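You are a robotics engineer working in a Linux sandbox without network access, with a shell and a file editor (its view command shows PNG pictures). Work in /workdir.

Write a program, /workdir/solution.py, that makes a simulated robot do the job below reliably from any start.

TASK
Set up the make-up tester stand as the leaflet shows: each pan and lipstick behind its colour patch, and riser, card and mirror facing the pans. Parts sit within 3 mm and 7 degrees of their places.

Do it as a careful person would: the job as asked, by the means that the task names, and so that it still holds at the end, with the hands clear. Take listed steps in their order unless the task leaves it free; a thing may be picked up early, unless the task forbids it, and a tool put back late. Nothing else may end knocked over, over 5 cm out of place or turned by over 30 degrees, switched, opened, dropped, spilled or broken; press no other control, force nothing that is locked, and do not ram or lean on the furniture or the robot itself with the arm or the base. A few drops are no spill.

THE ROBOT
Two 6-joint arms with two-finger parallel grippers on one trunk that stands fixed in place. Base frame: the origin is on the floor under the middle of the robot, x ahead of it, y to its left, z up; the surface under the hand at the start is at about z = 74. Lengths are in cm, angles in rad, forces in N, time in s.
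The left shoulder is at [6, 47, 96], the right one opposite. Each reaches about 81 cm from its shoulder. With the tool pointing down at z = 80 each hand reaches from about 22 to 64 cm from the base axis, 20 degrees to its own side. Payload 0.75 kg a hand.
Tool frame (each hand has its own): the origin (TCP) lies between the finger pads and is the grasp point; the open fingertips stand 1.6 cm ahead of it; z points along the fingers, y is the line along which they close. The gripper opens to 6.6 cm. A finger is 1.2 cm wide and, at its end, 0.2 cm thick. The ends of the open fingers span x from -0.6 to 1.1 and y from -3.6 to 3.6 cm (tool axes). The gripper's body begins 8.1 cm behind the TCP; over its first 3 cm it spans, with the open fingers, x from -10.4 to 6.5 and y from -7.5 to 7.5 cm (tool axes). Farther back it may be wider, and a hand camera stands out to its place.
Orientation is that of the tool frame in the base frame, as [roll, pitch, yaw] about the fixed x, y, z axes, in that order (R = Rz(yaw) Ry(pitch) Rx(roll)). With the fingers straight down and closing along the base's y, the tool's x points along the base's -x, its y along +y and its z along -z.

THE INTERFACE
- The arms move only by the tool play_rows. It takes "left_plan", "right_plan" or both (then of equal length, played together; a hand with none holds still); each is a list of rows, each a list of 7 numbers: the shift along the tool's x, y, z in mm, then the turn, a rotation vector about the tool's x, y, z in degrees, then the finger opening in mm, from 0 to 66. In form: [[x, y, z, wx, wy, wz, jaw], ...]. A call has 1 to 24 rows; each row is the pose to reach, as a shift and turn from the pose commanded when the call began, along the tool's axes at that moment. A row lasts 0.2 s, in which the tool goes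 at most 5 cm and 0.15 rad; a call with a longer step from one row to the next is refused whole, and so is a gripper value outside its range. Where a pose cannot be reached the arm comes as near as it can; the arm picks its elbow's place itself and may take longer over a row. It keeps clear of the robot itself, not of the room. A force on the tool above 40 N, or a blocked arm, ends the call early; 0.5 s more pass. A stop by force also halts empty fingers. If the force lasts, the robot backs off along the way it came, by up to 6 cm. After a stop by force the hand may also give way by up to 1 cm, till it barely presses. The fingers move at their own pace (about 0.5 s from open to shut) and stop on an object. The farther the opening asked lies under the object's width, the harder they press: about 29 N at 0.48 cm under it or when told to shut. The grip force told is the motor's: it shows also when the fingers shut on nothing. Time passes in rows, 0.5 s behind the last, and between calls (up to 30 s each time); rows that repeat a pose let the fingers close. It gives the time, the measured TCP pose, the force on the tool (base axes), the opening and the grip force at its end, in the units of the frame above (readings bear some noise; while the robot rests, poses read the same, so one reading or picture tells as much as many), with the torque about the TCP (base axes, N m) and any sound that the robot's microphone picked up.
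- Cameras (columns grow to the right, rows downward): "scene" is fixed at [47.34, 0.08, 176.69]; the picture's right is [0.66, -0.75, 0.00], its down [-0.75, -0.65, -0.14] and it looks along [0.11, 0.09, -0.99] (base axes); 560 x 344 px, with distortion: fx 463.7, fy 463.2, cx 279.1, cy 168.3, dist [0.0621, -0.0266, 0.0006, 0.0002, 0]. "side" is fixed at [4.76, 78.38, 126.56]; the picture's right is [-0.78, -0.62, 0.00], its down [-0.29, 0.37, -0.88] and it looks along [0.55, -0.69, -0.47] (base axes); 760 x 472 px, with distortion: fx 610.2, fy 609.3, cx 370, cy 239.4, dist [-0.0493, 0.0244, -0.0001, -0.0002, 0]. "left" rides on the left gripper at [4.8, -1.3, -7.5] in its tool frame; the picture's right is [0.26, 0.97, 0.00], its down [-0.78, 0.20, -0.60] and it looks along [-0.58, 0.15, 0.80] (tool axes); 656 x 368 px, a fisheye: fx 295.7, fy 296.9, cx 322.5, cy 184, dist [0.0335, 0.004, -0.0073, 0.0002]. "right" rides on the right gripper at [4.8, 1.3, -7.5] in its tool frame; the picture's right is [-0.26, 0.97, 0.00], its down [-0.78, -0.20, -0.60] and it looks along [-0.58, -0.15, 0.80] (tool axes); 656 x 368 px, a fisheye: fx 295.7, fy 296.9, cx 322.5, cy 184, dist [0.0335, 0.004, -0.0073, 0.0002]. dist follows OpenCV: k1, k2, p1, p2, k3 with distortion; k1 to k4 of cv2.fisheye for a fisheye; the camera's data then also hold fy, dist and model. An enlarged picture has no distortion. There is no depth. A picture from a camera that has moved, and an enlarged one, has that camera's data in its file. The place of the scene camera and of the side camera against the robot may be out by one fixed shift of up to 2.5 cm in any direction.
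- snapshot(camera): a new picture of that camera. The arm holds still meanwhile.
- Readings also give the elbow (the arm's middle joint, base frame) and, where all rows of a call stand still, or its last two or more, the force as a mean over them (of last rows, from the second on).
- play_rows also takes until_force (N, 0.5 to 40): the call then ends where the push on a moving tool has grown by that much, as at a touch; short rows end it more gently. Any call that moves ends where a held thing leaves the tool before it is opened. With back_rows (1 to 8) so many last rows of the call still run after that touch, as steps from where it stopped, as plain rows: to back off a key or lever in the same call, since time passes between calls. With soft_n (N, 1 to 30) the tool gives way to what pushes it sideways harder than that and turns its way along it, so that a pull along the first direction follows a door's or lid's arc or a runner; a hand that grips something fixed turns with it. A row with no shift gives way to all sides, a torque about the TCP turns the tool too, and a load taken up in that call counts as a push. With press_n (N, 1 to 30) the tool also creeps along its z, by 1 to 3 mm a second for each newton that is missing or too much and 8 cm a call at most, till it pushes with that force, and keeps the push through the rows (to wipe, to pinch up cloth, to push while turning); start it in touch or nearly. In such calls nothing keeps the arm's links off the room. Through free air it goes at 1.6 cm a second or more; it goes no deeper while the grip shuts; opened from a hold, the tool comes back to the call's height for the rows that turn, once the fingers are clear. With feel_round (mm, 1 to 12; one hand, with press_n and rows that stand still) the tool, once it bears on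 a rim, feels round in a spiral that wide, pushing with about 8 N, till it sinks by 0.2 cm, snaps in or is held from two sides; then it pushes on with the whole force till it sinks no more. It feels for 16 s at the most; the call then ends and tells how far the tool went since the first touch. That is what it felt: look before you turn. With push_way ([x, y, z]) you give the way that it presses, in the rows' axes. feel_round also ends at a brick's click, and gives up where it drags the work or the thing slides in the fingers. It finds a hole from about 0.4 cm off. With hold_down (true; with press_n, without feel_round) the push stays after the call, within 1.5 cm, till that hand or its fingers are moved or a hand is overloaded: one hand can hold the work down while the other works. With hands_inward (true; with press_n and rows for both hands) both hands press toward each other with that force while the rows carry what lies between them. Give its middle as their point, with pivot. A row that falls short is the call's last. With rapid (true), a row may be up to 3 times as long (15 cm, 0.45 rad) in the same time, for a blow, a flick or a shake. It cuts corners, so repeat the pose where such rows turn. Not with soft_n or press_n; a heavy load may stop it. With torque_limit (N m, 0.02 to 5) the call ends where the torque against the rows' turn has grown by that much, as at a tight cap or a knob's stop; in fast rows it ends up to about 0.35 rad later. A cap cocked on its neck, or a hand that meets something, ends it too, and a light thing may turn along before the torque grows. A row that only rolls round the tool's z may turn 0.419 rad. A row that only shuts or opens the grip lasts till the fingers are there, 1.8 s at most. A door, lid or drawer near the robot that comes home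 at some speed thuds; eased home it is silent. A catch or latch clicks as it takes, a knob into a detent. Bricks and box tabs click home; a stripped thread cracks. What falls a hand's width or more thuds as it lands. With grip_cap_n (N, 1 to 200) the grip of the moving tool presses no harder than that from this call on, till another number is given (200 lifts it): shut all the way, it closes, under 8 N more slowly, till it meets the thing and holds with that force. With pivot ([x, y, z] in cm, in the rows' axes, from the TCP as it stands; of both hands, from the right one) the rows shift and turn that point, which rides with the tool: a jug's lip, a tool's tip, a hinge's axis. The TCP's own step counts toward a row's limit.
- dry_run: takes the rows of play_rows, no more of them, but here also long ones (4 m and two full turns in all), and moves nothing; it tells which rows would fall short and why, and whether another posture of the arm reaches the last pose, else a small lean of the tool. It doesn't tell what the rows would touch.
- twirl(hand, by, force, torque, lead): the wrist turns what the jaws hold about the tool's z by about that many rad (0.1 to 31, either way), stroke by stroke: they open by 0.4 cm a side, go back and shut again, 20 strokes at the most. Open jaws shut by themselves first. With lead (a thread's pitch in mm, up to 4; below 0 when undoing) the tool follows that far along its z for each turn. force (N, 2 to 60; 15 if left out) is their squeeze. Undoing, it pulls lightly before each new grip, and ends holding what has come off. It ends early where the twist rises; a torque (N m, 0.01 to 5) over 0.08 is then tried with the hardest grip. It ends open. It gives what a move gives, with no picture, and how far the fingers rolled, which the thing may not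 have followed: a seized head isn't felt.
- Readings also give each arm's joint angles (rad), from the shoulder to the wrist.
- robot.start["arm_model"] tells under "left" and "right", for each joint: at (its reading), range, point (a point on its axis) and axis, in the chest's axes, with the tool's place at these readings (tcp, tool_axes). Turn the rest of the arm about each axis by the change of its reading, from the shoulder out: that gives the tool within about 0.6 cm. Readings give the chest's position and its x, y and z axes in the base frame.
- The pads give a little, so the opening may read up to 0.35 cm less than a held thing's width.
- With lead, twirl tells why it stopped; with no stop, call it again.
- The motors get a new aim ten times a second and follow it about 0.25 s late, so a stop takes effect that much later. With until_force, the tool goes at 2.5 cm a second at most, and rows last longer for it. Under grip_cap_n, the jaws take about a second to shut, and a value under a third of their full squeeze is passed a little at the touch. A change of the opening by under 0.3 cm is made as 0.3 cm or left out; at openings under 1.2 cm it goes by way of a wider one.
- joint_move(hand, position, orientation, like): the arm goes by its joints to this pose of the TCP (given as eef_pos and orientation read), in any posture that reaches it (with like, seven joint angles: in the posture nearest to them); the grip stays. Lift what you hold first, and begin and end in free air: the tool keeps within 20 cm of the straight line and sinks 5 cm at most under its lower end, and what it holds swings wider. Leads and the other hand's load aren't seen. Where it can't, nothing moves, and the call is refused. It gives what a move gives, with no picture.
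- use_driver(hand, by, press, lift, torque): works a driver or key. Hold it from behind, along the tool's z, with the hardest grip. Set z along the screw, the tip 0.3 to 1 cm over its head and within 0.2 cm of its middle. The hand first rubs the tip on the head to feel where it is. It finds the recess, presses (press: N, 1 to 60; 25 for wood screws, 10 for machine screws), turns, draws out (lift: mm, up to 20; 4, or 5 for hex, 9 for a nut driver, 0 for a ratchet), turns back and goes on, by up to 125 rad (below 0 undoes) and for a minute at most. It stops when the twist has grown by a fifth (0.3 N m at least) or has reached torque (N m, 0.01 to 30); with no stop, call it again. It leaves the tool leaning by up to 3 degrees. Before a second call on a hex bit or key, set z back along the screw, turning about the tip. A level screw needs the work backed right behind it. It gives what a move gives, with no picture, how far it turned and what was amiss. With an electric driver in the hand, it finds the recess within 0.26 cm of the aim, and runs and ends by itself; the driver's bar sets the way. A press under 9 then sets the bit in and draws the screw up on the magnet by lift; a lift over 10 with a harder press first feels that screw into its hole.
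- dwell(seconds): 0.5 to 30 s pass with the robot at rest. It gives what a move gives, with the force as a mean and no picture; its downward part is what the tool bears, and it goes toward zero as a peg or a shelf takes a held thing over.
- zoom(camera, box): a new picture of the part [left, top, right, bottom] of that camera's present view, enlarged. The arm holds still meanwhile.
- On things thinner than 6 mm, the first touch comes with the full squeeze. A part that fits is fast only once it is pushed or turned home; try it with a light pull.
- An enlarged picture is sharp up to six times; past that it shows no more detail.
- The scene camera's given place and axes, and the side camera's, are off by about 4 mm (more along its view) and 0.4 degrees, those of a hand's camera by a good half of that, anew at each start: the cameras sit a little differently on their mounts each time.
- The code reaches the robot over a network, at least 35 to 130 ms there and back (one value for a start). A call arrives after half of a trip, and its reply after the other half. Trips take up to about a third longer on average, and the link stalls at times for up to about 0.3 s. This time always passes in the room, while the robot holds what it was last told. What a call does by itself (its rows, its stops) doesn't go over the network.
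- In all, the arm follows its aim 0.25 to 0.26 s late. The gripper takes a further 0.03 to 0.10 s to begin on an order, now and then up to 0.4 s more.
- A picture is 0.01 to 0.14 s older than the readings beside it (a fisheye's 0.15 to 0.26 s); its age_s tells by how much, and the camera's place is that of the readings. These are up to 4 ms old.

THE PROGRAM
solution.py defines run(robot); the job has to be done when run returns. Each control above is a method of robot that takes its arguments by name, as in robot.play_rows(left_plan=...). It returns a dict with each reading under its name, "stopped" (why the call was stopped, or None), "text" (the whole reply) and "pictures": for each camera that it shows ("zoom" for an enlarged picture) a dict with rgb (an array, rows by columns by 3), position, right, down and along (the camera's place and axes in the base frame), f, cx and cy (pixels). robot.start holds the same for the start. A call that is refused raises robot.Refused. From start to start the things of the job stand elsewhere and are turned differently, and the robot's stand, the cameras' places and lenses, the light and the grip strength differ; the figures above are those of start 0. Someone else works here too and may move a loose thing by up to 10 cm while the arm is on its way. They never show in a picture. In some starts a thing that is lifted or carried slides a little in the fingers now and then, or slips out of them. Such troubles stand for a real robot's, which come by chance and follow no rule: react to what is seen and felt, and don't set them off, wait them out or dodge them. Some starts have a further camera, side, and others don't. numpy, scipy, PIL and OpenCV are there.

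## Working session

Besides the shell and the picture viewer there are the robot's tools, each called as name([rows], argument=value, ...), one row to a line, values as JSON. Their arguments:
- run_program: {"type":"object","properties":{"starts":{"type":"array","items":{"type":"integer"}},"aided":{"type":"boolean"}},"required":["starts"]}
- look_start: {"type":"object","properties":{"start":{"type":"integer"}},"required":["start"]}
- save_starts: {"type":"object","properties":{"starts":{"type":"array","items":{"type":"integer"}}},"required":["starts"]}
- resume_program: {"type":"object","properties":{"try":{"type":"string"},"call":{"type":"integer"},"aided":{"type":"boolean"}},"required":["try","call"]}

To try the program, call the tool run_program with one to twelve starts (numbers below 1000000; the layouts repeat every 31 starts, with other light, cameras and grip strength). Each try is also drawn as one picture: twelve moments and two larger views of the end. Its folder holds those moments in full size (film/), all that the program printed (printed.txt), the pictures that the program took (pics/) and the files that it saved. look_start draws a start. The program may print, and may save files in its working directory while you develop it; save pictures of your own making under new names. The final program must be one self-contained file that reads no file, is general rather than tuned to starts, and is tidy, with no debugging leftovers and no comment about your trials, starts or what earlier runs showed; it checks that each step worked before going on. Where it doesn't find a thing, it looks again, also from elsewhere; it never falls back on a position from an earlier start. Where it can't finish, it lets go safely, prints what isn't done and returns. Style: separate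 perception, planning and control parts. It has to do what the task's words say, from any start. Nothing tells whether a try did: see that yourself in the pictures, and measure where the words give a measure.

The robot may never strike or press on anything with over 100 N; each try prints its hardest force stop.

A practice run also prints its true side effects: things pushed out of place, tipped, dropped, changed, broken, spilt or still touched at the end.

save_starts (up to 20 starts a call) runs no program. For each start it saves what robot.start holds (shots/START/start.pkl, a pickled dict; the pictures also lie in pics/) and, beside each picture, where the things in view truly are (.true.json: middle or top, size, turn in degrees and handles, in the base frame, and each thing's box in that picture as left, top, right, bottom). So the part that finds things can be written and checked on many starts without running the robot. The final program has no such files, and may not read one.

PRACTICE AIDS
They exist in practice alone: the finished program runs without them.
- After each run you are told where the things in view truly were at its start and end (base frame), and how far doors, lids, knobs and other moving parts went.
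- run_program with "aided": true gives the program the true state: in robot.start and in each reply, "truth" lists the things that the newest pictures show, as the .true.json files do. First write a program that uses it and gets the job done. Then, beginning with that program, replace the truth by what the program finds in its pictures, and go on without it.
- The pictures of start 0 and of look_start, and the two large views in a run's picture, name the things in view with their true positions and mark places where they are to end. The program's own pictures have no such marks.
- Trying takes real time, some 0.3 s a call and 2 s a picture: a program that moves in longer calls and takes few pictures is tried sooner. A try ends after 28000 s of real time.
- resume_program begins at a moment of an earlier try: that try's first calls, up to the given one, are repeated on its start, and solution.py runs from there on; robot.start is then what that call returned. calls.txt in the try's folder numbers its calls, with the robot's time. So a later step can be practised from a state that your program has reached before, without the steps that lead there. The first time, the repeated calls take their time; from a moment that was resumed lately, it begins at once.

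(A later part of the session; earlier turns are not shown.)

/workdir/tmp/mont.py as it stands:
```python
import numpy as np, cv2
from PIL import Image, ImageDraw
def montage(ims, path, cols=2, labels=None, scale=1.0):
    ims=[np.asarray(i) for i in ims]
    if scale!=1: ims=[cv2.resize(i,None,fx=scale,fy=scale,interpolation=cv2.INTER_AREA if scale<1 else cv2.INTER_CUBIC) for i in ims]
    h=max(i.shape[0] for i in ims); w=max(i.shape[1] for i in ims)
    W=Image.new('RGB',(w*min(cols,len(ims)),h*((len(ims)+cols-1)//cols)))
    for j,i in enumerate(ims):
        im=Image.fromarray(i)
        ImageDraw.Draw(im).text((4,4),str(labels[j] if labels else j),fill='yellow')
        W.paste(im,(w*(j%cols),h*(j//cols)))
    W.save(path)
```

```bash
cd /workdir && cat src/p35_survey.py; cat tmp/dev.py tmp/off.py tmp/po.py tmp/cd.py tmp/full.py tmp/short.py tmp/short.json
```

```text
WORK_AREA = np.array([(x, y, z) for x in (24, 84) for y in (-36, 60) for z in (TABLE_Z, TABLE_Z + 8)])


def ring_round(footprint, count=32):
    """Points on the table a little way round a footprint, and the outward direction at each."""
    rim = ConvexHull(np.vstack([footprint + step for step in circle(0.7, 8)]))
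    rim = rim.points[np.r_[rim.vertices, rim.vertices[0]]]
    along = np.r_[0, np.cumsum(length(np.diff(rim, axis=0)))]
    ring = np.column_stack([np.interp(np.linspace(0, along[-1], count + 1), along, column) for column in (*rim.T, 0 * along)])
    return (ring[1:] + ring[:-1]) / 2, np.cross(unit(np.diff(ring, axis=0)), (0, 0, 1))


def promise(view, shape, pose, ring, others):
    """How well the picture has a shape's colours, and table at the points ring, where nothing hides them."""
    (shown, fill), eye = filling(view, shape, pose, others), view.pose[:3, 3]
    free = view.shows(view.pixels(ring)) & (cast(eye, unit(ring - eye), [(shape, pose), *others])[0] > length(ring - eye))
    return (shown > 0.25) * fill * (view.has(ring[free], COLOUR_INDEX['table']).sum() + 0.7) / (free.sum() + 1)


def guesses(view, shape, rest, yaws, others):
    """The poses on the table, in the attitude rest, at which the picture best shows the shape's colours with table around."""
    rest = shifted(*-carry(rest, shape.solids[0].points.mean(0))[:2]) @ rest
    footprint, fillers, eye = carry(rest, shape.solids[0].points), carry(rest, shape.fillers[:40]), view.pose[:3, 3]
    size, (ring, outward) = length(footprint[:, :2]).max(), ring_round(footprint[:, :2])
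    frames = [turned('z', yaw) for yaw in yaws]
    sides = np.column_stack([circle(0.7, 8), np.full(8, 0.7)])
    colours = np.array([cast(80 * side, unit(fillers - 80 * side), [(shape, rest)])[1] for side in sides])
    commonest = np.array([[np.bincount(row).argmax()] for row in colours])

    step = 0.5 if size < 3 else 1.0
    grid = np.mgrid[WORK_AREA[0, 0]:WORK_AREA[-1, 0]:step, WORK_AREA[0, 1]:WORK_AREA[-1, 1]:step].reshape(2, -1).T
    places = np.column_stack([grid, np.full(len(grid), TABLE_Z)])
    places = places[view.resolves(places, size)]
    chief = np.flatnonzero(np.bincount(colours.ravel()) > 0.1 * colours.size)
    likely = np.zeros(len(places), bool)
    for height in np.percentile(fillers[:, 2], (40,) if size < 3 else (15, 50, 90)):
        points = places + (0, 0, height)
        coloured = np.flatnonzero(np.max([view.has(points, colour) for colour in chief], axis=0) > 0.4)
        likely[coloured] |= cast(eye, unit(points[coloured] - eye), others)[0] > length(points[coloured] - eye)
    places, scores, poses = places[likely], [], []
    edges = np.random.default_rng(0).choice(np.flatnonzero(shape.outer < 0), 100)
    first, second = (normals[edges] @ rest[:3, :3].T for normals in (shape.first, shape.second))
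    halo = carry(rest, shape.edge_points[edges]) + 0.5 * (first + second)
    for frame in frames:
        toward = unit(eye - places) @ frame[:3, :3]
        side = np.argmax(toward @ sides.T, axis=1)
        facing, rim = toward @ outward.T > -0.1, (toward @ first.T) * (toward @ second.T) < 0
        bare = view.has(places[:, None] + carry(frame, ring), COLOUR_INDEX['table'])
        spill = view.has(places[:, None] + carry(frame, halo), commonest[side])
        scores.append(view.has(places[:, None] + carry(frame, fillers), colours[side]).mean(1) ** 2
                      * (0.3 + (bare * facing).sum(1) / facing.sum(1)) * (1 - (spill * rim).sum(1) / (rim.sum(1) + 1)) ** 2)
    scores = np.array(scores)
    while len(poses) < 8 + size ** 2 and scores.max(initial=0) > 0.04:
        turn, place = np.unravel_index(np.argmax(scores), scores.shape)
        frame = shifted(*places[place]) @ frames[turn]
        poses.append((scores[turn, place] * promise(view, shape, frame @ rest, carry(frame, ring), others) ** 2, frame @ rest))
        alike = np.abs(wrapped(yaws - yaws[turn])) < (95 if size < 3 else 25)
        scores[np.ix_(alike, length(places - places[place]) < 1.2 + 0.08 * size)] = 0
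    poses.sort(key=lambda entry: -entry[0])
    return [pose for score, pose in poses[:int(5 + size ** 2 / 20)] if score > 0.0005]


def stands_free(view, fit, others):
    """Whether the picture shows the bare table round the foot of a fitted shape."""
    outline = visible_outline(view, fit.shape, fit.pose, others)
    points = carry(fit.pose, outline.points + 0.6 * outline.outward)
    low = (points[:, 2] < TABLE_Z + 3.2) & (outline.outer == COLOUR_INDEX['table'])
    return view.has(points[low], COLOUR_INDEX['table']).sum() > 0.6 * low.sum()


def merit(fit):
    return fit.fill * (fit.share - 0.35) * fit.seen ** 0.3


def search(view, scene, thing, riders=(), camera_spread=None):
    """The best fit of a thing, with all that sits in it, anywhere on the table that the view shows; or None.

    With camera_spread the view's pose is refined along with it.
    """
    def tried(pose):
        fit, view.pose = Fit(shape, pose, level_spread(pose, 1.5, 15)), start
        fit_shapes([view], [fit], [TABLE, *bodies], riders, camera_spread, searches)
        return fit, view.pose

    def refined(fit, camera):
        """Once more from there, with play for all that sits in the thing."""
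        view.pose, fits = camera, {thing: Fit(thing.shape, fit.pose, fit.spread)}
        for one in scene.load(thing):
            fits[one] = Fit(one.shape, fits[one.parent].pose @ one.offset, one.spread, fits[one.parent])
        fit_shapes([view], list(fits.values()), [TABLE, *bodies], riders, camera_spread, searches[-4:])
        whole = not any(one.gone for one in fits.values())
        return replace(pooled(list(fits.values())), shape=shape) if whole else fit, view.pose

    def by_merit(entries):
        return sorted(entries, key=lambda entry: -merit(entry[0]))

    shape, bodies, start = scene.assembly(thing), scene.bodies([thing, *scene.load(thing)]), view.pose
    hiding, small = [*bodies, *((rider, start @ pose) for rider, pose in riders)], shape.radius < SMALL
    searches = (12, 7, 4, 3) if small else FAR
    found = [] if thing.pose is None else [refined(*tried(thing.pose))]
    if not (found and found[0][0].share > 0.7):
        found = by_merit([*found, *(tried(pose) for rest in thing.rests for pose in guesses(view, shape, *rest, hiding))])
    if found and shape.radius > 7 and 0.3 < found[0][0].share < 0.8:
        found = by_merit([*found, *(tried(found[0][0].pose @ shifted(x=slide * shape.radius) @ turned('z', yaw))
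                                    for slide in np.linspace(-0.45, 0.45, 7) for yaw in (0, 180))])
    if not small:
        found[:2] = [refined(*entry) if entry[0].share > 0.25 else entry for entry in found[:2]]
    rivals = [body for body in bodies if small or body[0].radius > SMALL]
    for fit, view.pose in by_merit(found):
        if fit.convincing and fit.in_view and (thing is scene.base or stands_free(view, fit, [TABLE, *hiding])
                                               and not any(clash(shape, fit.pose, *body) for body in rivals)):
            return fit
    view.pose = start
    return None


def search_seats(view, scene, thing, riders):
    """Notes a lost thing if the view shows it at one of its seats."""
    for seat in thing.seats:
        if thing.strayed and seat.host.pose is not None:
            fit = Fit(thing.shape, seat.pose, spread(0.3, 0.3, 0.3, 3, 3, 3))
            fit_shapes([view], [fit], [TABLE, *scene.bodies([thing])], riders, searches=NEAR)
            if fit.convincing and fit.in_view:
                thing.put(fit.pose, seat.host)


def search_all(view, scene, riders=()):
    """Notes every missing thing that the view shows: the larger first, and among equals the most convincing."""
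    for thing in scene.missing:
        search_seats(view, scene, thing, riders)
    for size in sorted({round(thing.shape.radius) for thing in scene.missing}, reverse=True):
        fits = {thing: fit for thing in scene.missing
                if round(thing.shape.radius) == size and (fit := search(view, scene, thing, riders))}
        for thing in sorted(fits, key=lambda thing: -merit(fits[thing])):
            clashes = any(clash(thing.shape, fits[thing].pose, *body) for body in scene.bodies())
            fit = search(view, scene, thing, riders) if clashes else fits[thing]
            if fit:
                scene.settle(thing, fit.pose)


from dbg import *
import sol,time,os
NAMES={'base':'white tester base','riser':'black lipstick riser','big brush':'big blusher brush','slim brush':'slim eyeshadow brush'}
def tname(n): return NAMES.get(n) or n.replace('rose','pink').replace(' pan',' eyeshadow pan').replace(' lipstick',' tester lipstick')
def short(n): return n.replace(' lipstick','L').replace(' pan','P')
TIMES={}
class Spy:
    def __init__(s,robot,n=0): s.r=robot; s.start=robot.start; s.Refused=robot.Refused; s.n=n
    def __getstate__(s): return {'n':s.n,'start':s.start}
    def __setstate__(s,d): s.__dict__.update(d)
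    def __getattr__(s,k):
        if k.startswith('__') or k=='r': raise AttributeError(k)
        f=getattr(s.r,k)
        def g(**a):
            s.n+=1; t=time.time(); r=f(**a); TIMES[k]=TIMES.get(k,0)+time.time()-t; TIMES['n'+k]=TIMES.get('n'+k,0)+1
            if k=='zoom': s.pic=dict(r['pictures']['zoom'])
            elif r['stopped']: print('  STOPPED',s.n,r['stopped'],'|',repr(r['text'][-200:]))
            return r
        return g
def dump(name,obj):
    with open(name,'ab') as f: pickle.dump(obj,f)
def load(name):
    out=[]
    with open(name,'rb') as f:
        while True:
            try: out.append(pickle.load(f))
            except EOFError: return out
def hook(spy,save=True):
    old=sol.align; oldp=sol.fit_part; olds=sol.search_all; oldv=sol.View.__init__; oldi=sol.Job.install
    def init(self,p):
        oldv(self,p); self.n=spy.n
        Image.fromarray(p['rgb']).save(f'r{spy.n:04d}.png',compress_level=1); dump('cams.pkl',(spy.n,{k:v for k,v in p.items() if k!='rgb'}))
    sol.View.__init__=init
    def show(view,bodies,others,tag):
        if save and tag=='s': Image.fromarray(overlay(view,bodies,[TABLE,*others])).save(f'o{view.n:04d}{tag}.jpg',quality=88)
    def align(view,arm,scene,others=(),*a,**k):
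        before=arm.pose; t=time.time()
        fits=old(view,arm,scene,others,*a,**k)
        d=six_of(inverse(before)@arm.pose)
        print(f'  look {view.n} {arm.name[0]} {length(d[:3]):.2f}cm {np.degrees(length(d[3:])):.1f}d',' '.join(f"{short(t.name)}:{f.share:.1f}/{f.fill:.1f}/{f.seen}" for t,f in fits.items() if f.seen>=30 and (not f.good or t is scene.base)),f'{time.time()-t:.1f}s')
        dump('looks.pkl',dict(n=view.n,riders=[p for s,p in arm.bodies()],arm=arm.name,cam=view.pose,tool=arm.pose,width=arm.width,load=arm.load and (arm.load.name,arm.load.pose),fits={t.name:(f.pose,f.seen,f.share,f.fill) for t,f in fits.items()}))
        show(view,[(t.shape,f.pose) for t,f in fits.items()],[*arm.bodies(),*others],'')
        return fits
    def fit_part(views,part,play,others):
        before=part.pose; f=oldp(views,part,play,others); d=six_of(inverse(before)@f.pose)
        print(f'  part {[v.n for v in views]} {f.share:.2f}/{f.fill:.2f}/{f.seen}',d[:3].round(2),np.degrees(d[3:]).round(1))
        dump('looks.pkl',dict(part=part.name,ns=[v.n for v in views],pose=f.pose,before=before))
        for v in views: show(v,[(part.shape,f.pose)],others,'p')
        return f
    def search_all(view,scene,riders=()):
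        if not scene.missing: return
        t=time.time(); m=scene.missing; olds(view,scene,riders); new=[x for x in m if x.pose is not None]
        print('  found',view.n,' '.join(f'{short(x.name)}({x.pose[0,3]:.1f},{x.pose[1,3]:.1f},{yaw_of(x.pose):.0f})' for x in new),f'{time.time()-t:.1f}s')
        show(view,scene.bodies(),[(s,view.pose@p) for s,p in riders],'s')
    def install(job,part):
        if not part.done:
            print('==',part.name,'call',spy.n,flush=True); pickle.dump(job,open(f'job{spy.n}.pkl','wb'))
        return oldi(job,part)
    oldf=sol.Arm.follow
    def follow(arm,path,trust=2.5):
        rec=dict(n=spy.n+1,arm=arm.name,start=arm.joints,goal=np.array(path[-1]),before=arm.ways,free=trust>0,trust=trust,sag=arm.band.sag.copy(),rows=len(path),load=arm.load and arm.load.name,slack=arm.band.slack.copy())
        ok=oldf(arm,path,trust); rec.update(aim=arm.aim,ok=ok,end=arm.joints,ways=arm.ways,state=arm.calibration.state.copy(),width=arm.width); dump('moves.pkl',rec); return ok
    sol.Arm.follow=follow
    sol.align=align; sol.fit_part=fit_part; sol.search_all=search_all; sol.Job.install=install
def resumed(robot,path):
    job=pickle.load(open(path,'rb')); spy=job.robot; spy.r=robot; spy.Refused=robot.Refused; hook(spy); return job
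from dev import *
def views(d):
    "yield (n, View with final pose, riders world bodies, look record)"
    cams=dict(load(d+'/cams.pkl'))
    for r in load(d+'/looks.pkl'):
        if 'cam' not in r: continue
        p=dict(cams[r['n']]); p['rgb']=np.asarray(Image.open(f"{d}/r{r['n']:04d}.png"))
        v=sol.View(p); v.pose=r['cam']; v.n=r['n']
        side=-1 if r['arm']=='left' else 1
        yield r,v,[(palm_shape(side),r['riders'][1]),(finger_shape(round(r['width'],1)),r['riders'][2])]
def getview(run,st,n):
    for r,v,b in views(f'/workdir/runs/{run:03d}_start{st}'):
        if r['n']==n: return r,v,b
def crop(v,point,half,size=400,bodies=(),others=()):
    u=v.pixels(np.array(point,float)[None])[0]; s=size/(2*half)
    im=overlay(v,bodies,others,scale=s) if len(bodies) else cv2.resize(np.uint8(255*np.clip(v.image/1.25,0,1)**0.8),None,fx=s,fy=s,interpolation=cv2.INTER_CUBIC)
    im=np.pad(im,((size,size),(size,size),(0,0))); x,y=np.clip((u*s+size-size/2).astype(int),0,im.shape[0]-size)
    return im[y:y+size,x:x+size]
def rawview(run,st,n):
    d=f'/workdir/runs/{run:03d}_start{st}'; p=dict(dict(load(d+'/cams.pkl'))[n]); p['rgb']=np.asarray(Image.open(f"{d}/r{n:04d}.png")); v=sol.View(p); v.n=n
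    return v
def jobat(run,st,n):
    import glob
    fs=sorted(glob.glob(f'/workdir/runs/{run:03d}_start{st}/job*.pkl'),key=lambda f:int(f.split('job')[-1][:-4]))
    return pickle.load(open([f for f in fs if int(f.split('job')[-1][:-4])<=n][-1],'rb'))
def loud():
    old=sol.fit_shapes
    def f(views,fits,*a,**k):
        p=fits[0].pose; r=old(views,fits,*a,**k); x=fits[0]
        print(f'   try ({p[0,3]:.1f},{p[1,3]:.1f},{yaw_of(p):.0f}) -> ({x.pose[0,3]:.1f},{x.pose[1,3]:.1f},{yaw_of(x.pose):.0f}) seen {x.seen} share {x.share:.2f} shown {x.shown:.2f} fill {x.fill:.2f}'); return r
    sol.fit_shapes=f
def freshscene(run,st,n):
    "a Scene of the present code with the poses of the job saved before call n"
    old=jobat(run,st,n).scene; sc=Scene(); by={t.name:t for t in sc.things}
    for o in old.things:
        t=by[o.name]; t.offset=o.offset; t.parent=by[o.parent.name] if isinstance(o.parent,Thing) else None; t.credit=getattr(o,"credit",1)
        if getattr(o,'seated',None): t.seated=Seat(by[o.seated.host.name],o.seated.offset,o.seated.depth)
    sc.by=by
    return sc
def ridersof(v,b): return [(s,inverse(v.pose)@p) for s,p in b]
def edgeplot(v,shape,pose,others,half=None,size=700):
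    "outline points: green matched, red weak weight, yellow off"
    o=visible_outline(v,shape,pose,others); px,nm,w=find_edges(v,o,pose,3); u=v.pixels(carry(pose,o.points)); miss=np.abs(((px-u)*nm).sum(1))
    c=(u.min(0)+u.max(0))/2; half=half or (u.max(0)-u.min(0)).max()/2+12; s=size/(2*half)
    M=np.array([[s,0,size/2-s*c[0]],[0,s,size/2-s*c[1]]]); im=cv2.warpAffine(np.uint8(255*np.clip(v.image/1.25,0,1)**0.8),M,(size,size),flags=cv2.INTER_CUBIC)
    for p,ww,m in zip(u,w,miss): cv2.circle(im,tuple(int(x) for x in M@np.r_[p,1]),1,(0,255,0) if ww>.2 and m<1.6 else (255,0,0) if ww<=.2 else (255,255,0),-1)
    return im
"po.py RUN START n n n : crops of part fits"
import sys; sys.path.insert(0,'/workdir/tmp')
from off import *
from mont import *
run,st=int(sys.argv[1]),sys.argv[2]; d=f'/workdir/runs/{run:03d}_start{st}'
ns=[int(a) for a in sys.argv[3:]]; V={r['n']:(r,v,b) for r,v,b in views(d) if r['n'] in ns}
S={t.name:t for t in Scene().things}; ims=[]
recs={n:r for r in load(d+'/looks.pkl') if 'part' in r for n in r['ns']}
for n in ns:
    r,v,b=V[n]; p=recs[n]; sh=S[p['part']].shape; c=carry(p['pose'],sh.middle*(1,1,0.7))
    half=sh.radius*1.25*v.focal/length(c-v.pose[:3,3])
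    b=b+[x for m in p['ns'] if m in V and m!=n for x in V[m][2]]
    ims.append(crop(v,c,half,420,[(sh,p['pose'])],[TABLE,*b,*[(S[k].shape,f[0]) for k,f in r['fits'].items() if k!=p['part']]]))
montage(ims,'/workdir/tmp/m.png',cols=3,labels=[str(n) for n in ns],scale=1)
from off import *
import sys
run,st=int(sys.argv[1]),int(sys.argv[2]); d=f'/workdir/runs/{run:03d}_start{st}'
L=load(d+'/looks.pkl'); cams={r['n']:r for r in L if 'cam' in r}; ims=[]
for n in map(int,sys.argv[3:]):
    r=[r for r in L if n in r.get('ns',())][0]; v=rawview(run,st,n); v.pose=cams[n]['cam']; base=cams[n]['fits']['base'][0]
    pts=[carry(r['pose'],[(x,y,z) for x in(-6,6) for y in(-.15,.15) for z in (0,13)]),carry(base@shifted(*SLOT_AT,3),[(x,y,0) for x in(-6.5,6.5) for y in(-.75,.75)]),carry(base@shifted(*SLOT_AT,3),[(x,y,0) for x in(-6,6) for y in(-.15,.15)])]
    u=v.pixels(pts[1]); c=(u.min(0)+u.max(0))/2; half=(u.max(0)-u.min(0)).max()/2+25; size=620; s=size/(2*half)
    M=np.array([[s,0,size/2-s*c[0]],[0,s,size/2-s*c[1]]]); raw=np.asarray(Image.open(f'{d}/r{n:04d}.png')); im=cv2.warpAffine(raw,M,(size,size),flags=cv2.INTER_CUBIC).astype(float)
    hi=np.percentile(im,99); im=np.uint8(255*np.clip(im/hi,0,1)**1.8).copy()
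    for P,col in zip(pts,((255,0,0),(0,200,0),(0,0,255))):
        for p in v.pixels(P): cv2.circle(im,tuple(int(x) for x in M@np.r_[p,1]),2,col,-1)
    ims.append(im)
Image.fromarray(np.hstack(ims)).save('tmp/m.png')
import sys; sys.path.insert(0,'/workdir/tmp')
from dev import *
import traceback
def run(robot):
    out=sys.stdout; sys.stdout=open('log.txt','w',buffering=1); t0=time.time()
    robot=Spy(robot); hook(robot)
    try: sol.run(robot)
    except Exception: traceback.print_exc(file=sys.stdout)
    sys.stdout.close(); sys.stdout=out
    L=open('log.txt').read().splitlines()
    print(f'{robot.n} calls {time.time()-t0:.0f}s cpu {time.process_time():.0f}',{k:round(v) for k,v in TIMES.items()},' | '.join([l.strip()[:90] for l in L if l.startswith('Trouble')][:8]+L[-1:]))
import sys; sys.path.insert(0,'/workdir/tmp')
from dev import *
import traceback,json
def run(robot):
    out=sys.stdout; sys.stdout=open('log.txt','w',buffering=1); t0=time.time()
    st=os.getcwd().split('start')[-1]; cfg=json.load(open('/workdir/tmp/short.json')); cfg=cfg.get(st,cfg['*'])
    robot=Spy(robot); hook(robot); oldp=sol.Job.pick; drops=dict(cfg.get('drop',{}))
    def pick(job,part,stop):
        oldp(job,part,stop)
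        if part.name in drops:
            rise,tip=drops.pop(part.name); arm=stop.arm
            if rise:
                arm.straight(shifted(z=rise)@arm.pose)
                if part.stand: job.travel(arm,shifted(*(np.array([38,10])-part.pose[:2,3]))@arm.pose)
                arm.straight(turned_about(arm.pose[:3,3],'x',tip)@arm.pose)
            else: arm.straight(arm.pose@part.offset@shifted(z=-HOVER-1)@inverse(part.offset))
            robot.play_rows(**{f'{arm.name}_plan':[[0,0,0,0,0,0,10*arm.grasp.width+12]]*4+[[0,0,0,0,0,0,10*arm.grasp.width+12]]*3}); print('DROPPED',part.name,robot.n)
            if not rise: arm.jaw=arm.grasp.width+1.2; arm.straight(arm.pose@shifted(z=-7)); arm.jaw=0
    sol.Job.pick=pick
    try:
        job=sol.Job(robot); job.survey()
        for part in job.scene.parts:
            if part.name in cfg['parts']: job.install(part)
        job.inspect(); print('undone',[p.name for p in job.scene.parts if p.name in cfg['parts'] and not p.done])
    except Exception: traceback.print_exc(file=sys.stdout)
    sys.stdout.close(); sys.stdout=out
    L=open('log.txt').read().splitlines()
    print(f'{robot.n} calls {time.time()-t0:.0f}s',' | '.join([l.strip()[:90] for l in L if l.startswith('Trouble')][:8]+L[-1:]))
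{"*":{"parts":["riser","card"]},
"71":{"parts":["riser","card","red lipstick","big brush"]},
"79":{"parts":["riser","card","rose lipstick","big brush"]}}
```

```bash
cd /workdir && cat src/p25_things.py
```

```text
SMALL = 5.0  # the radius of the largest thing that may be mistaken for a piece of another


def clash(*bodies):
    return gap_between(*bodies) < -0.4


class Thing:
    """Something in the room. It lies at offset from its parent: another thing, an arm, or None for the world.

    credit counts the views that bore it out there since it was found, less those that did not.
    """
    done, strayed, seats, stand, fallen = False, False, (), None, None

    def __init__(self, name, shape, period=360, parent=None, offset=None):
        self.name, self.shape, self.period = name, shape, period
        self.parent, self.offset = parent, offset
        self.doubt, self.play, self.yaws = 0.1, 2, np.arange(0, period, 15 if shape.radius < SMALL else 7.5)
        self.credit, self.sought, self.front_evidence, self.lost_at = 0, False, 0.0, None

    @property
    def pose(self):
        if self.parent is None:
            return self.offset
        return None if self.parent.pose is None else self.parent.pose @ self.offset

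    def put(self, pose, parent=None):
        self.parent, self.offset = parent, pose if parent is None else inverse(parent.pose) @ pose

    def lose(self):
        self.strayed, self.sought = self.strayed or self.credit > 0 or self.parent is not None, False
        self.lost_at, self.parent, self.offset = self.place, None, None

    @property
    def place(self):
        """Where it is, or was last known to be."""
        return self.root.lost_at if self.pose is None else self.pose[:3, 3]

    @property
    def expected(self):
        """The pose from which a fit starts."""
        return self.pose

    @property
    def root(self):
        """The thing that stands on the table and bears this one."""
        return self.parent.root if isinstance(self.parent, Thing) else self

    @property
    def spread(self):
        """How far it may lie on its parent from where it is known, in its own axes. In a hole it may lean by play."""
        turn = math.degrees(self.doubt / max(self.shape.radius, 3))
        if self.parent is None:
            return level_spread(self.pose, self.doubt, turn)
        return spread(self.doubt, self.doubt, 0.07, self.play, 1.5, max(turn, 1.5) * (self.period > 45))

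    @property
    def rests(self):
        """Each attitude in which it may be on the table, with the yaws to try; one that was lost may have fallen."""
        toppled = self.fallen is not None and (self.strayed or self.stand is not None)
        return [(np.eye(4), self.yaws)] * (self.stand is None) + [(self.fallen, np.arange(0, 360, 8))] * toppled

    @property
    def turns(self):
        """The turns after which it looks the same."""
        return [turned('z', yaw) for yaw in range(0, 360, self.period)]


@dataclass(eq=False)
class Seat:
    """A place for a part: a pose in the axes of host, or of the world if that is None, sunk in by depth.

    slant tells by how many degrees the part is meant to lean there, within the play of its hole.
    """
    host: Thing
    offset: np.ndarray
    depth: float = 0.0
    slant: float = 0.0

    @property
    def pose(self):
        return self.offset if self.host is None else self.host.pose @ self.offset

    def turned(self, turn):
        return Seat(self.host, self.offset @ turn, self.depth)

    def slanted(self, degrees):
        return Seat(self.host, self.offset @ turned('x', degrees), self.depth, abs(degrees))

    def raised(self, height):
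        """The part's pose when drawn up by height: along its own axis out of a hole, straight up off a top."""
        return self.pose @ shifted(z=height) if self.depth else shifted(z=height) @ self.pose


@dataclass(eq=False)
class Grasp:
    """A pose of the tool in a part's axes, and the part's width there.

    A part beyond an upright grasp is approached with a lean (degrees about its x) and tipped toward the robot.
    """
    pose: np.ndarray
    width: float
    cost: float
    lean: float = 0.0

    @property
    def opening(self):
        """How wide the fingers are on their way in."""
        return min(self.width + 2 + 4.4 * abs(math.sin(math.radians(self.lean))), WIDEST)

    def entry(self):
        """The tool's pose in the axes of the part before that is tipped."""
        return turned_about(carry(self.pose, FINGERTIP), 'x', self.lean) @ self.pose

    def tipping(self):
        return turned_about((0, -2 * np.sign(self.lean), -1), 'x', 0.62 * self.lean)


def grasp_at(tip, heading, tilt, width, cost):
    """The fingertips at tip, closing across heading and pointing along it by tilt from straight down."""
    pose = shifted(*tip) @ turned('z', heading) @ turned('y', 180 - tilt) @ shifted(*-FINGERTIP)
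    return Grasp(pose, width, cost)


def low_grasps(height, width, tilts, best_tilt, headings=(0,), cost=0.0):
    """Grasps on a part's upright axis with the fingers' lowest corner at height."""
    return [grasp_at((0, 0, height + 0.5 * abs(math.sin(math.radians(tilt)))), heading, tilt, width,
                     cost + abs(tilt - best_tilt) / 40 + 0.5 * (tilt < 0)) for heading in headings for tilt in tilts]


def lipstick_grasps():
    """By the flats of its case or, where there is no room for that, from any side by its round collar."""
    return low_grasps(2.3, 1.86, range(-40, 61, 5), 25) + low_grasps(4.5, 1.47, range(0, 71, 10), 25, range(0, 90, 15), 4)


def card_grasps():
    upright = [grasp_at((x, 0, z), heading, tilt, 0.3, abs(x) / 12 + (11.1 - z) / 10 + abs(tilt) / 120)
               for x in (-4.5, -2.5, 0, 2.5, 4.5) for z in (11.1, 8.6) for heading in (0, 180) for tilt in range(-90, 91, 15)]
    return upright + [Grasp(grasp.pose, grasp.width, grasp.cost + 0.5 + abs(lean) / 15, lean)
                      for grasp in upright if carry(grasp.pose, FINGERTIP)[2] > 11 and grasp.pose[2, 2] < -0.6
                      for lean in range(-42, 43, 7) if lean]


def mirror_grasps():
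    on_stem = [grasp_at((0, 0, z), heading, tilt, 0.8, abs(tilt - 45) / 60 + abs(z - 5) / 5)
               for z in (4, 5, 6) for heading in (0, 90, 180, 270) for tilt in (-75, -60, -45, *range(35, 90, 7))]
    on_disc = [grasp_at(carry(turned('z', heading) @ turned('y', -tilt), (0, 0, 0.8)) + (0, 0, 9.9), heading, tilt,
                        0.65, 0.5 + abs(tilt) / 120) for heading in (0, 180) for tilt in range(-90, 91, 15)]
    return on_stem + on_disc


def brush_grasps(width):
    return [grasp_at((0, 0, z), 0, tilt, width, abs(tilt - 40) / 60 + abs(z - 5) / 6 + 0.5 * (tilt < 0))
            for z in (4, 5, 6, 7.3) for tilt in (-60, -45, *range(30, 80, 6))]


def lying(height, lean=90):
    """The attitude of a part that has fallen on its back."""
    return shifted(z=height) @ turned('x', -lean)


class Part(Thing):
    """A thing that belongs at the seat home. One that cannot stand alone waits at the seat stand."""

    def __init__(self, name, shape, period, grasps, home, stand=None, fallen=None):
        super().__init__(name, shape, period, *((stand.host, stand.offset) if stand else ()))
        self.grasps, self.home, self.stand, self.fallen = grasps, home, stand, fallen
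        self.seats = [seat for seat in (home, stand) if seat]
        self.slants, self.failed, self.seated = (0,), set(), None

    def lose(self):
        super().lose()
        self.seated = None

    @property
    def done(self):
        return self.seated is not None and self.parent is self.home.host

    @property
    def expected(self):
        return rigid(self.pose[:3, :3], self.seated.pose[:3, 3]) if self.done else self.pose

    @property
    def seat(self):
        """Where it rests now."""
        depth = max([seat.depth for seat in self.seats if seat.host is self.parent], default=0)
        return Seat(self.parent, self.offset, depth)


class Scene:
    """All things of the job, with the parts in the leaflet's order."""

    def __init__(self):
        base, leaflet = Thing('base', base_shape()), Thing('leaflet', leaflet_shape())
        holder, foot = Thing('holder', holder_shape()), Thing('foot', foot_shape())
        pans = [Part(f'{colour} pan', pan_shape(colour), 90, low_grasps(0.62, 2.67, range(-25, 41, 5), 15),
                     Seat(base, shifted(x, y, PLATE_TOP - 0.5), 0.5))
                for y, colours in PAN_ROWS for x, colour in reversed(list(zip(COLUMNS, colours)))]
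        riser = Part('riser', riser_shape(), 360, low_grasps(1.0, 3.4, range(-45, 46, 5), 10, (0, 180)),
                     Seat(base, shifted(*RISER_AT, PLATE_TOP), 0.8))
        card = Part('card', card_shape(), 360, card_grasps(), Seat(base, shifted(*SLOT_AT, 2.0), 1.0),
                    Seat(foot, shifted(0, 0, 1.0), 1.4))
        lipsticks = [Part(f'{colour} lipstick', lipstick_shape(colour), 90, lipstick_grasps(),
                          Seat(riser, shifted(x - RISER_AT[0], 0, 1.38), 1.4), fallen=lying(0.93))
                     for x, colour in reversed(list(zip(COLUMNS, LIPSTICK_ROW)))]
        mirror = Part('mirror', mirror_shape(), 360, mirror_grasps(), Seat(base, shifted(*SOCKET_AT, 1.8), 1.77),
                      Seat(holder, shifted(4.7, 0, 0.4), 2.6), lying(0.4))
        brushes = [Part('big brush', big_brush_shape(), 18, brush_grasps(1.2), Seat(base, shifted(*BIG_TUBE_AT, PLATE_TOP), 2.6),
                        Seat(holder, shifted(-5.5, 0, 0.4), 2.6), lying(0.6, 86.7)),
                   Part('slim brush', slim_brush_shape(), 18, brush_grasps(0.76), Seat(base, shifted(*SMALL_TUBE_AT, PLATE_TOP), 2.6),
                        Seat(holder, shifted(-1.0, 0, 0.4), 2.6), lying(0.38))]
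        base.doubt, leaflet.yaws, card.play, card.slants = 0, np.arange(-105, -74, 5), 4, range(-9, 10, 3)
        self.base, self.leaflet, self.card, self.trodden = base, leaflet, card, {}
        self.parts = [*pans, riser, card, *lipsticks, mirror, *brushes]
        self.things = [base, leaflet, holder, foot, *self.parts]

    @property
    def missing(self):
        return [thing for thing in self.things if thing.parent is None and thing.pose is None]

    def settle(self, thing, pose):
        """Notes that a thing stands on the table at pose: there is table under it, and no small thing in its way."""
        for other in self.standing([thing]):
            if other.parent is None and other.shape.radius < SMALL and clash(thing.shape, pose, other.shape, other.pose):
                other.lose()
        thing.put(pose)
        thing.doubt, thing.credit = 0.6 * (thing is not self.base), math.inf if thing in (self.base, self.leaflet) else 0
        for one in (thing, *self.load(thing)):
            one.front_evidence = 0.0
        self.trodden[thing] = carry(pose, thing.shape.solids[0].points)[:, :2]

    def load(self, thing):
        """All things that sit in this one."""
        return [one for child in self.things if child.parent is thing for one in (child, *self.load(child))]

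    def assembly(self, thing):
        """The shape of a thing together with all that sits in it."""
        solids, marks = list(thing.shape.solids), list(thing.shape.marks)
        for child in self.things:
            if child.parent is thing:
                inner = self.assembly(child)
                solids += [solid.moved(child.offset) for solid in inner.solids]
                marks += [mark.moved(child.offset) for mark in inner.marks]
        return thing.shape if len(solids) == len(thing.shape.solids) else Shape(solids, marks)

    def standing(self, without=()):
        """The things whose place is known and that no hand holds."""
        return [thing for thing in self.things if thing not in without and thing.pose is not None and thing.root.parent is None]

    def bodies(self, without=()):
        return [(thing.shape, thing.pose) for thing in self.standing(without)]
```

```bash
cd /workdir && sed -n '/== card/,/== /p' runs/026_start79/log.txt | cut -c1-200; echo ------; sed -n '/== card/,/== /p' runs/026_start71/log.txt | cut -c1-200
```

```text
== card call 54
  look 57 r 0.14cm 0.4d base:0.9/0.9/186 0.6s
card cost 2.25 [('right', 45, 0.0, 0.3), ('left', 30, 0.0, 0.3)] (3, 3)
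  look 59 r 0.10cm 0.3d base:0.5/0.9/332 0.7s
  look 61 r 0.05cm 0.1d base:0.5/0.9/251 0.7s
  look 63 r 0.08cm 0.1d base:0.5/0.9/305 0.7s
  look 65 r 0.03cm 0.1d base:0.5/0.9/200 0.6s
  look 72 l 0.29cm 0.6d base:0.5/1.0/617 0.7s
  part [72] 0.64/0.99/487 [-0.13 -0.28 -0.13] [-0.8  0.7 -2.3]
  look 75 l 0.17cm 0.2d base:0.8/0.6/158 0.5s
  part [75] 0.49/0.95/129 [0.19 0.28 0.11] [ 4.9 -0.1  2.3]
  look 77 l 0.05cm 0.0d base:0.8/0.7/180 0.6s
  part [77] 0.49/0.95/28 [ 0.    0.42 -2.12] [-0.6 -0.  -0.4]
  look 79 l 0.03cm 0.1d base:0.8/0.8/193 0.6s
  part [79] 0.88/0.53/43 [0.03 0.09 0.03] [-0.1  0.1  0.4]
  look 81 l 0.03cm 0.0d base:0.9/0.8/144 0.6s
  part [81] 0.51/0.73/43 [-0.03 -0.11 -0.02] [ 0.5 -0.   0. ]
  look 91 l 0.19cm 0.3d base:0.8/0.8/455 0.4s
  look 92 r 0.14cm 0.3d base:0.9/1.0/49 0.3s
  part [91, 92] 0.12/0.92/530 [-0.14 -0.08  0.3 ] [-0.2 -0.6 -0.3]
  look 96 l 0.06cm 0.1d base:0.8/0.8/449 0.5s
  look 97 r 0.14cm 0.2d base:0.8/1.0/70 0.3s
  part [96, 97] 0.11/0.89/411 [-0.11  0.05 -0.36] [ 1.2  0.4 -2.2]
   miss [-0.14 -0.07  1.08] [-0.1  0.2 -0.1]
   sunk [ 0.   -0.    0.45] [0.05 0.   0.35]
   sunk [0.   0.   0.45] [ 0.01 -0.11  0.35]
   sunk [ 0.01 -0.07 -0.15] [ 0.02 -0.1   0.02]
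  look 101 l 0.02cm 0.1d base:0.9/0.8/463 0.3s
  look 102 r 0.16cm 0.2d base:0.8/1.0/89 0.4s
  part [101, 102] 0.18/0.93/351 [-0.09 -0.04  0.36] [-0.2 -0.6  0.1]
   seen [ 0.05 -0.08  0.02] [ 0.  -0.2 -0.2]
  look 105 l 0.15cm 0.1d base:0.7/0.9/543 riser:0.3/0.0/68 card:0.1/0.6/41 0.5s
  look 106 r 0.09cm 0.1d base:0.1/0.9/89 goldP:0.7/0.2/31 riser:0.2/0.1/282 card:0.0/0.5/272 0.4s
  look 108 r 0.18cm 0.3d base:0.1/1.0/94 riser:0.2/0.1/260 card:0.1/0.5/276 0.5s
  part [105] 0.29/0.80/63 [-0.   -0.01 -0.  ] [-0.3  0.  10.1]
   left card [-0.   -0.01 -0.  ] [ 2.7 -0.2 10.1] 0.29 0.80 / 0.00 0.45
== rose lipstick call 108
------
== card call 62
card cost 6.48 [('right', 15, 42, 0.3), ('left', 30, 0.0, 0.3)] (3, 6)
  look 66 r 0.14cm 0.2d  0.2s
  look 68 r 0.03cm 0.1d redL:0.2/0.1/56 0.1s
  look 78 l 0.14cm 0.4d base:0.6/1.0/607 foot:0.0/0.3/40 0.6s
  part [78] 0.66/0.89/509 [ 0.12 -0.21 -0.15] [-1.4  0.9 -1.8]
  look 81 l 0.08cm 0.4d base:0.9/0.6/158 0.6s
  part [81] 0.42/1.00/52 [-0.17 -0.21 -0.18] [0.2 0.1 1.8]
  look 83 l 0.05cm 0.1d base:0.9/0.9/147 0.6s
  part [83] 0.52/1.00/50 [-0.02 -0.03 -0.03] [ 0.1 -0.  -0. ]
  look 94 l 0.20cm 0.2d base:0.9/0.8/463 0.4s
  look 95 r 0.02cm 0.3d base:0.8/1.0/49 0.4s
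  part [94, 95] 0.34/0.86/516 [ 0.39 -0.11  0.73] [-1.2 -1.   1.4]
Trouble: the card has slid in the fingers.
card cost 1.55 [('left', 29, 0.0, 0.3), ('left', 29, 0.0, 0.3)] (2, 6)
  look 97 l 0.03cm 0.2d base:0.9/0.8/482 0.3s
  look 98 r 0.08cm 0.0d base:0.8/1.0/78 0.5s
  part [97, 98] 0.29/0.84/530 [-0.03  0.06  0.  ] [ 0.8 -0.3 -1.3]
  look 102 l 0.06cm 0.2d base:0.9/0.8/460 0.4s
  look 103 r 0.03cm 0.0d base:0.8/1.0/69 0.3s
  part [102, 103] 0.31/0.83/514 [ 0.03 -0.05  0.09] [ 0.2  0.6 -1.4]
   miss [0.04 0.02 1.44] [ 0.3  0.5 -1.5]
   sunk [0.   0.   0.45] [-0.05 -0.01  0.68]
   sunk [0.   0.   0.45] [-0.37  0.19  0.71]
   sunk [-0.22  0.11 -0.15] [-0.39  0.39  0.64]
  look 108 l 0.07cm 0.1d base:0.9/0.9/495 0.3s
  look 109 r 0.12cm 0.1d base:0.8/1.0/75 0.3s
  part [108, 109] 0.39/0.85/488 [ 0.81 -0.09  0.44] [-0.3 -4.4 -0.2]
  look 113 l 0.05cm 0.1d base:0.9/0.9/474 0.3s
  look 114 r 0.08cm 0.1d base:0.8/1.0/78 0.3s
  part [113, 114] 0.35/0.83/491 [-0.06  0.05 -0.07] [0.3 0.2 0.1]
   miss [0.04 0.08 1.43] [ 0.4  0.  -0.1]
   sunk [0.   0.   0.45] [0.13 0.01 0.59]
   sunk [0.   0.   0.45] [0.05 0.08 0.62]
   sunk [ 0.03  0.05 -0.15] [0.1  0.38 0.61]
  look 119 l 0.10cm 0.1d base:0.9/0.9/502 0.2s
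  look 120 r 0.12cm 0.1d base:0.8/1.0/66 0.3s
  part [119, 120] 0.25/0.84/474 [ 0.89 -0.    0.58] [-1.1 -4.5  2.1]
  look 124 l 0.08cm 0.2d base:0.9/0.9/473 0.3s
  look 125 r 0.08cm 0.1d base:0.8/1.0/79 0.3s
  part [124, 125] 0.30/0.84/470 [ 1.18 -0.24  0.5 ] [-1.  -5.9  0.2]
   miss [0.04 0.12 1.41] [ 0.2 -0.1  0.1]
   sunk [0.   0.   0.45] [-0.01 -0.11  0.54]
   sunk [0.   0.   0.45] [ 0.09 -0.05  0.54]
   sunk [ 0.06 -0.03 -0.15] [0.11 0.15 0.55]
  look 130 l 0.05cm 0.1d base:0.9/0.9/500 0.2s
  look 131 r 0.10cm 0.1d base:0.8/1.0/80 0.4s
  part [130, 131] 0.25/0.86/485 [ 1.01 -0.05  0.58] [-0.2 -5.5 -0.1]
  look 135 l 0.03cm 0.0d base:0.9/0.9/476 0.3s
  look 136 r 0.06cm 0.0d base:0.8/1.0/89 0.3s
  part [135, 136] 0.41/0.83/484 [0.81 0.37 0.47] [ 1.7 -5.2  0.1]
   miss [0.83 0.14 1.89] [ 1.4 -5.2 -0.1]
  look 141 l 0.02cm 0.1d base:0.9/0.9/490 0.3s
  look 142 r 0.06cm 0.0d base:0.8/1.0/85 0.3s
  part [141, 142] 0.34/0.85/481 [ 0.02 -0.1   0.  ] [-0.5 -0.2 -0.1]
   miss [ 0.04 -0.02  1.54] [-0.3 -0.4 -0. ]
   sunk [0.   0.   0.45] [0.23 0.34 1.5 ]
   sunk [-0.19 -0.29  0.45] [-0.02  0.02  0.7 ]
   sunk [0.   0.   0.45] [-0.12  0.13  0.5 ]
   sunk [-0.07  0.08 -0.15] [-0.1   0.39  0.44]
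  look 147 l 0.09cm 0.1d base:0.9/0.9/488 leaflet:0.2/0.6/44 0.2s
  look 148 r 0.06cm 0.1d base:0.8/1.0/99 0.3s
  part [147, 148] 0.44/0.76/348 [ 0.11 -0.16  0.05] [-0.8 -0.6 -0.1]
   seen [0.   0.19 0.42] [-0.4 -0.5  0. ]
  look 151 l 0.12cm 0.1d base:0.9/0.9/598 0.3s
  look 152 r 0.07cm 0.1d base:0.8/1.0/110 0.4s
  part [151, 152] 0.53/0.92/414 [-0.05  0.02  0.04] [-5.   0.4 -5.5]
   left card [-0.    0.07  0.19] [-2.6 -0.2 -0.1] 0.53 0.92 / 0.33 0.77
== red lipstick call 152
```

```bash
cd /workdir && cat tmp/pv.py; python3 tmp/po.py 26 71 94 95 102 103 108 109 135 136 152
```

```text
import sys; sys.path.insert(0,'/workdir/tmp')
from off import *
# pv.py RUN START n n sSTART n.. : whole views with all fits drawn
run,st=int(sys.argv[1]),int(sys.argv[2]); sc=Scene(); by={t.name:t for t in sc.things}; ims=[]; A=sys.argv[3:]; k=sum(a[0]!='s' for a in A); S=520 if k<=4 else 420
for a in A:
    if a[0]=='s': st=int(a[1:]); continue
    n=int(a); L=load(f'/workdir/runs/{run:03d}_start{st}/looks.pkl')
    r,v,b=getview(run,st,n); B=[(by[k].shape,f[0]) for k,f in r['fits'].items()]+[(by[p['part']].shape,p['pose']) for p in L if n in p.get('ns',())]
    im=Image.fromarray(overlay(v,B,[TABLE,*b])); im.thumbnail((S,S)); ims.append(np.pad(np.asarray(im),((0,S-im.size[1]),(0,S-im.size[0]),(0,0))))
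while len(ims)%2 and len(ims)>3: ims.append(0*ims[0])
Image.fromarray(np.hstack(ims) if len(ims)<4 else np.vstack([np.hstack(ims[:len(ims)//2]),np.hstack(ims[len(ims)//2:])])).save('/workdir/tmp/m.png')
```

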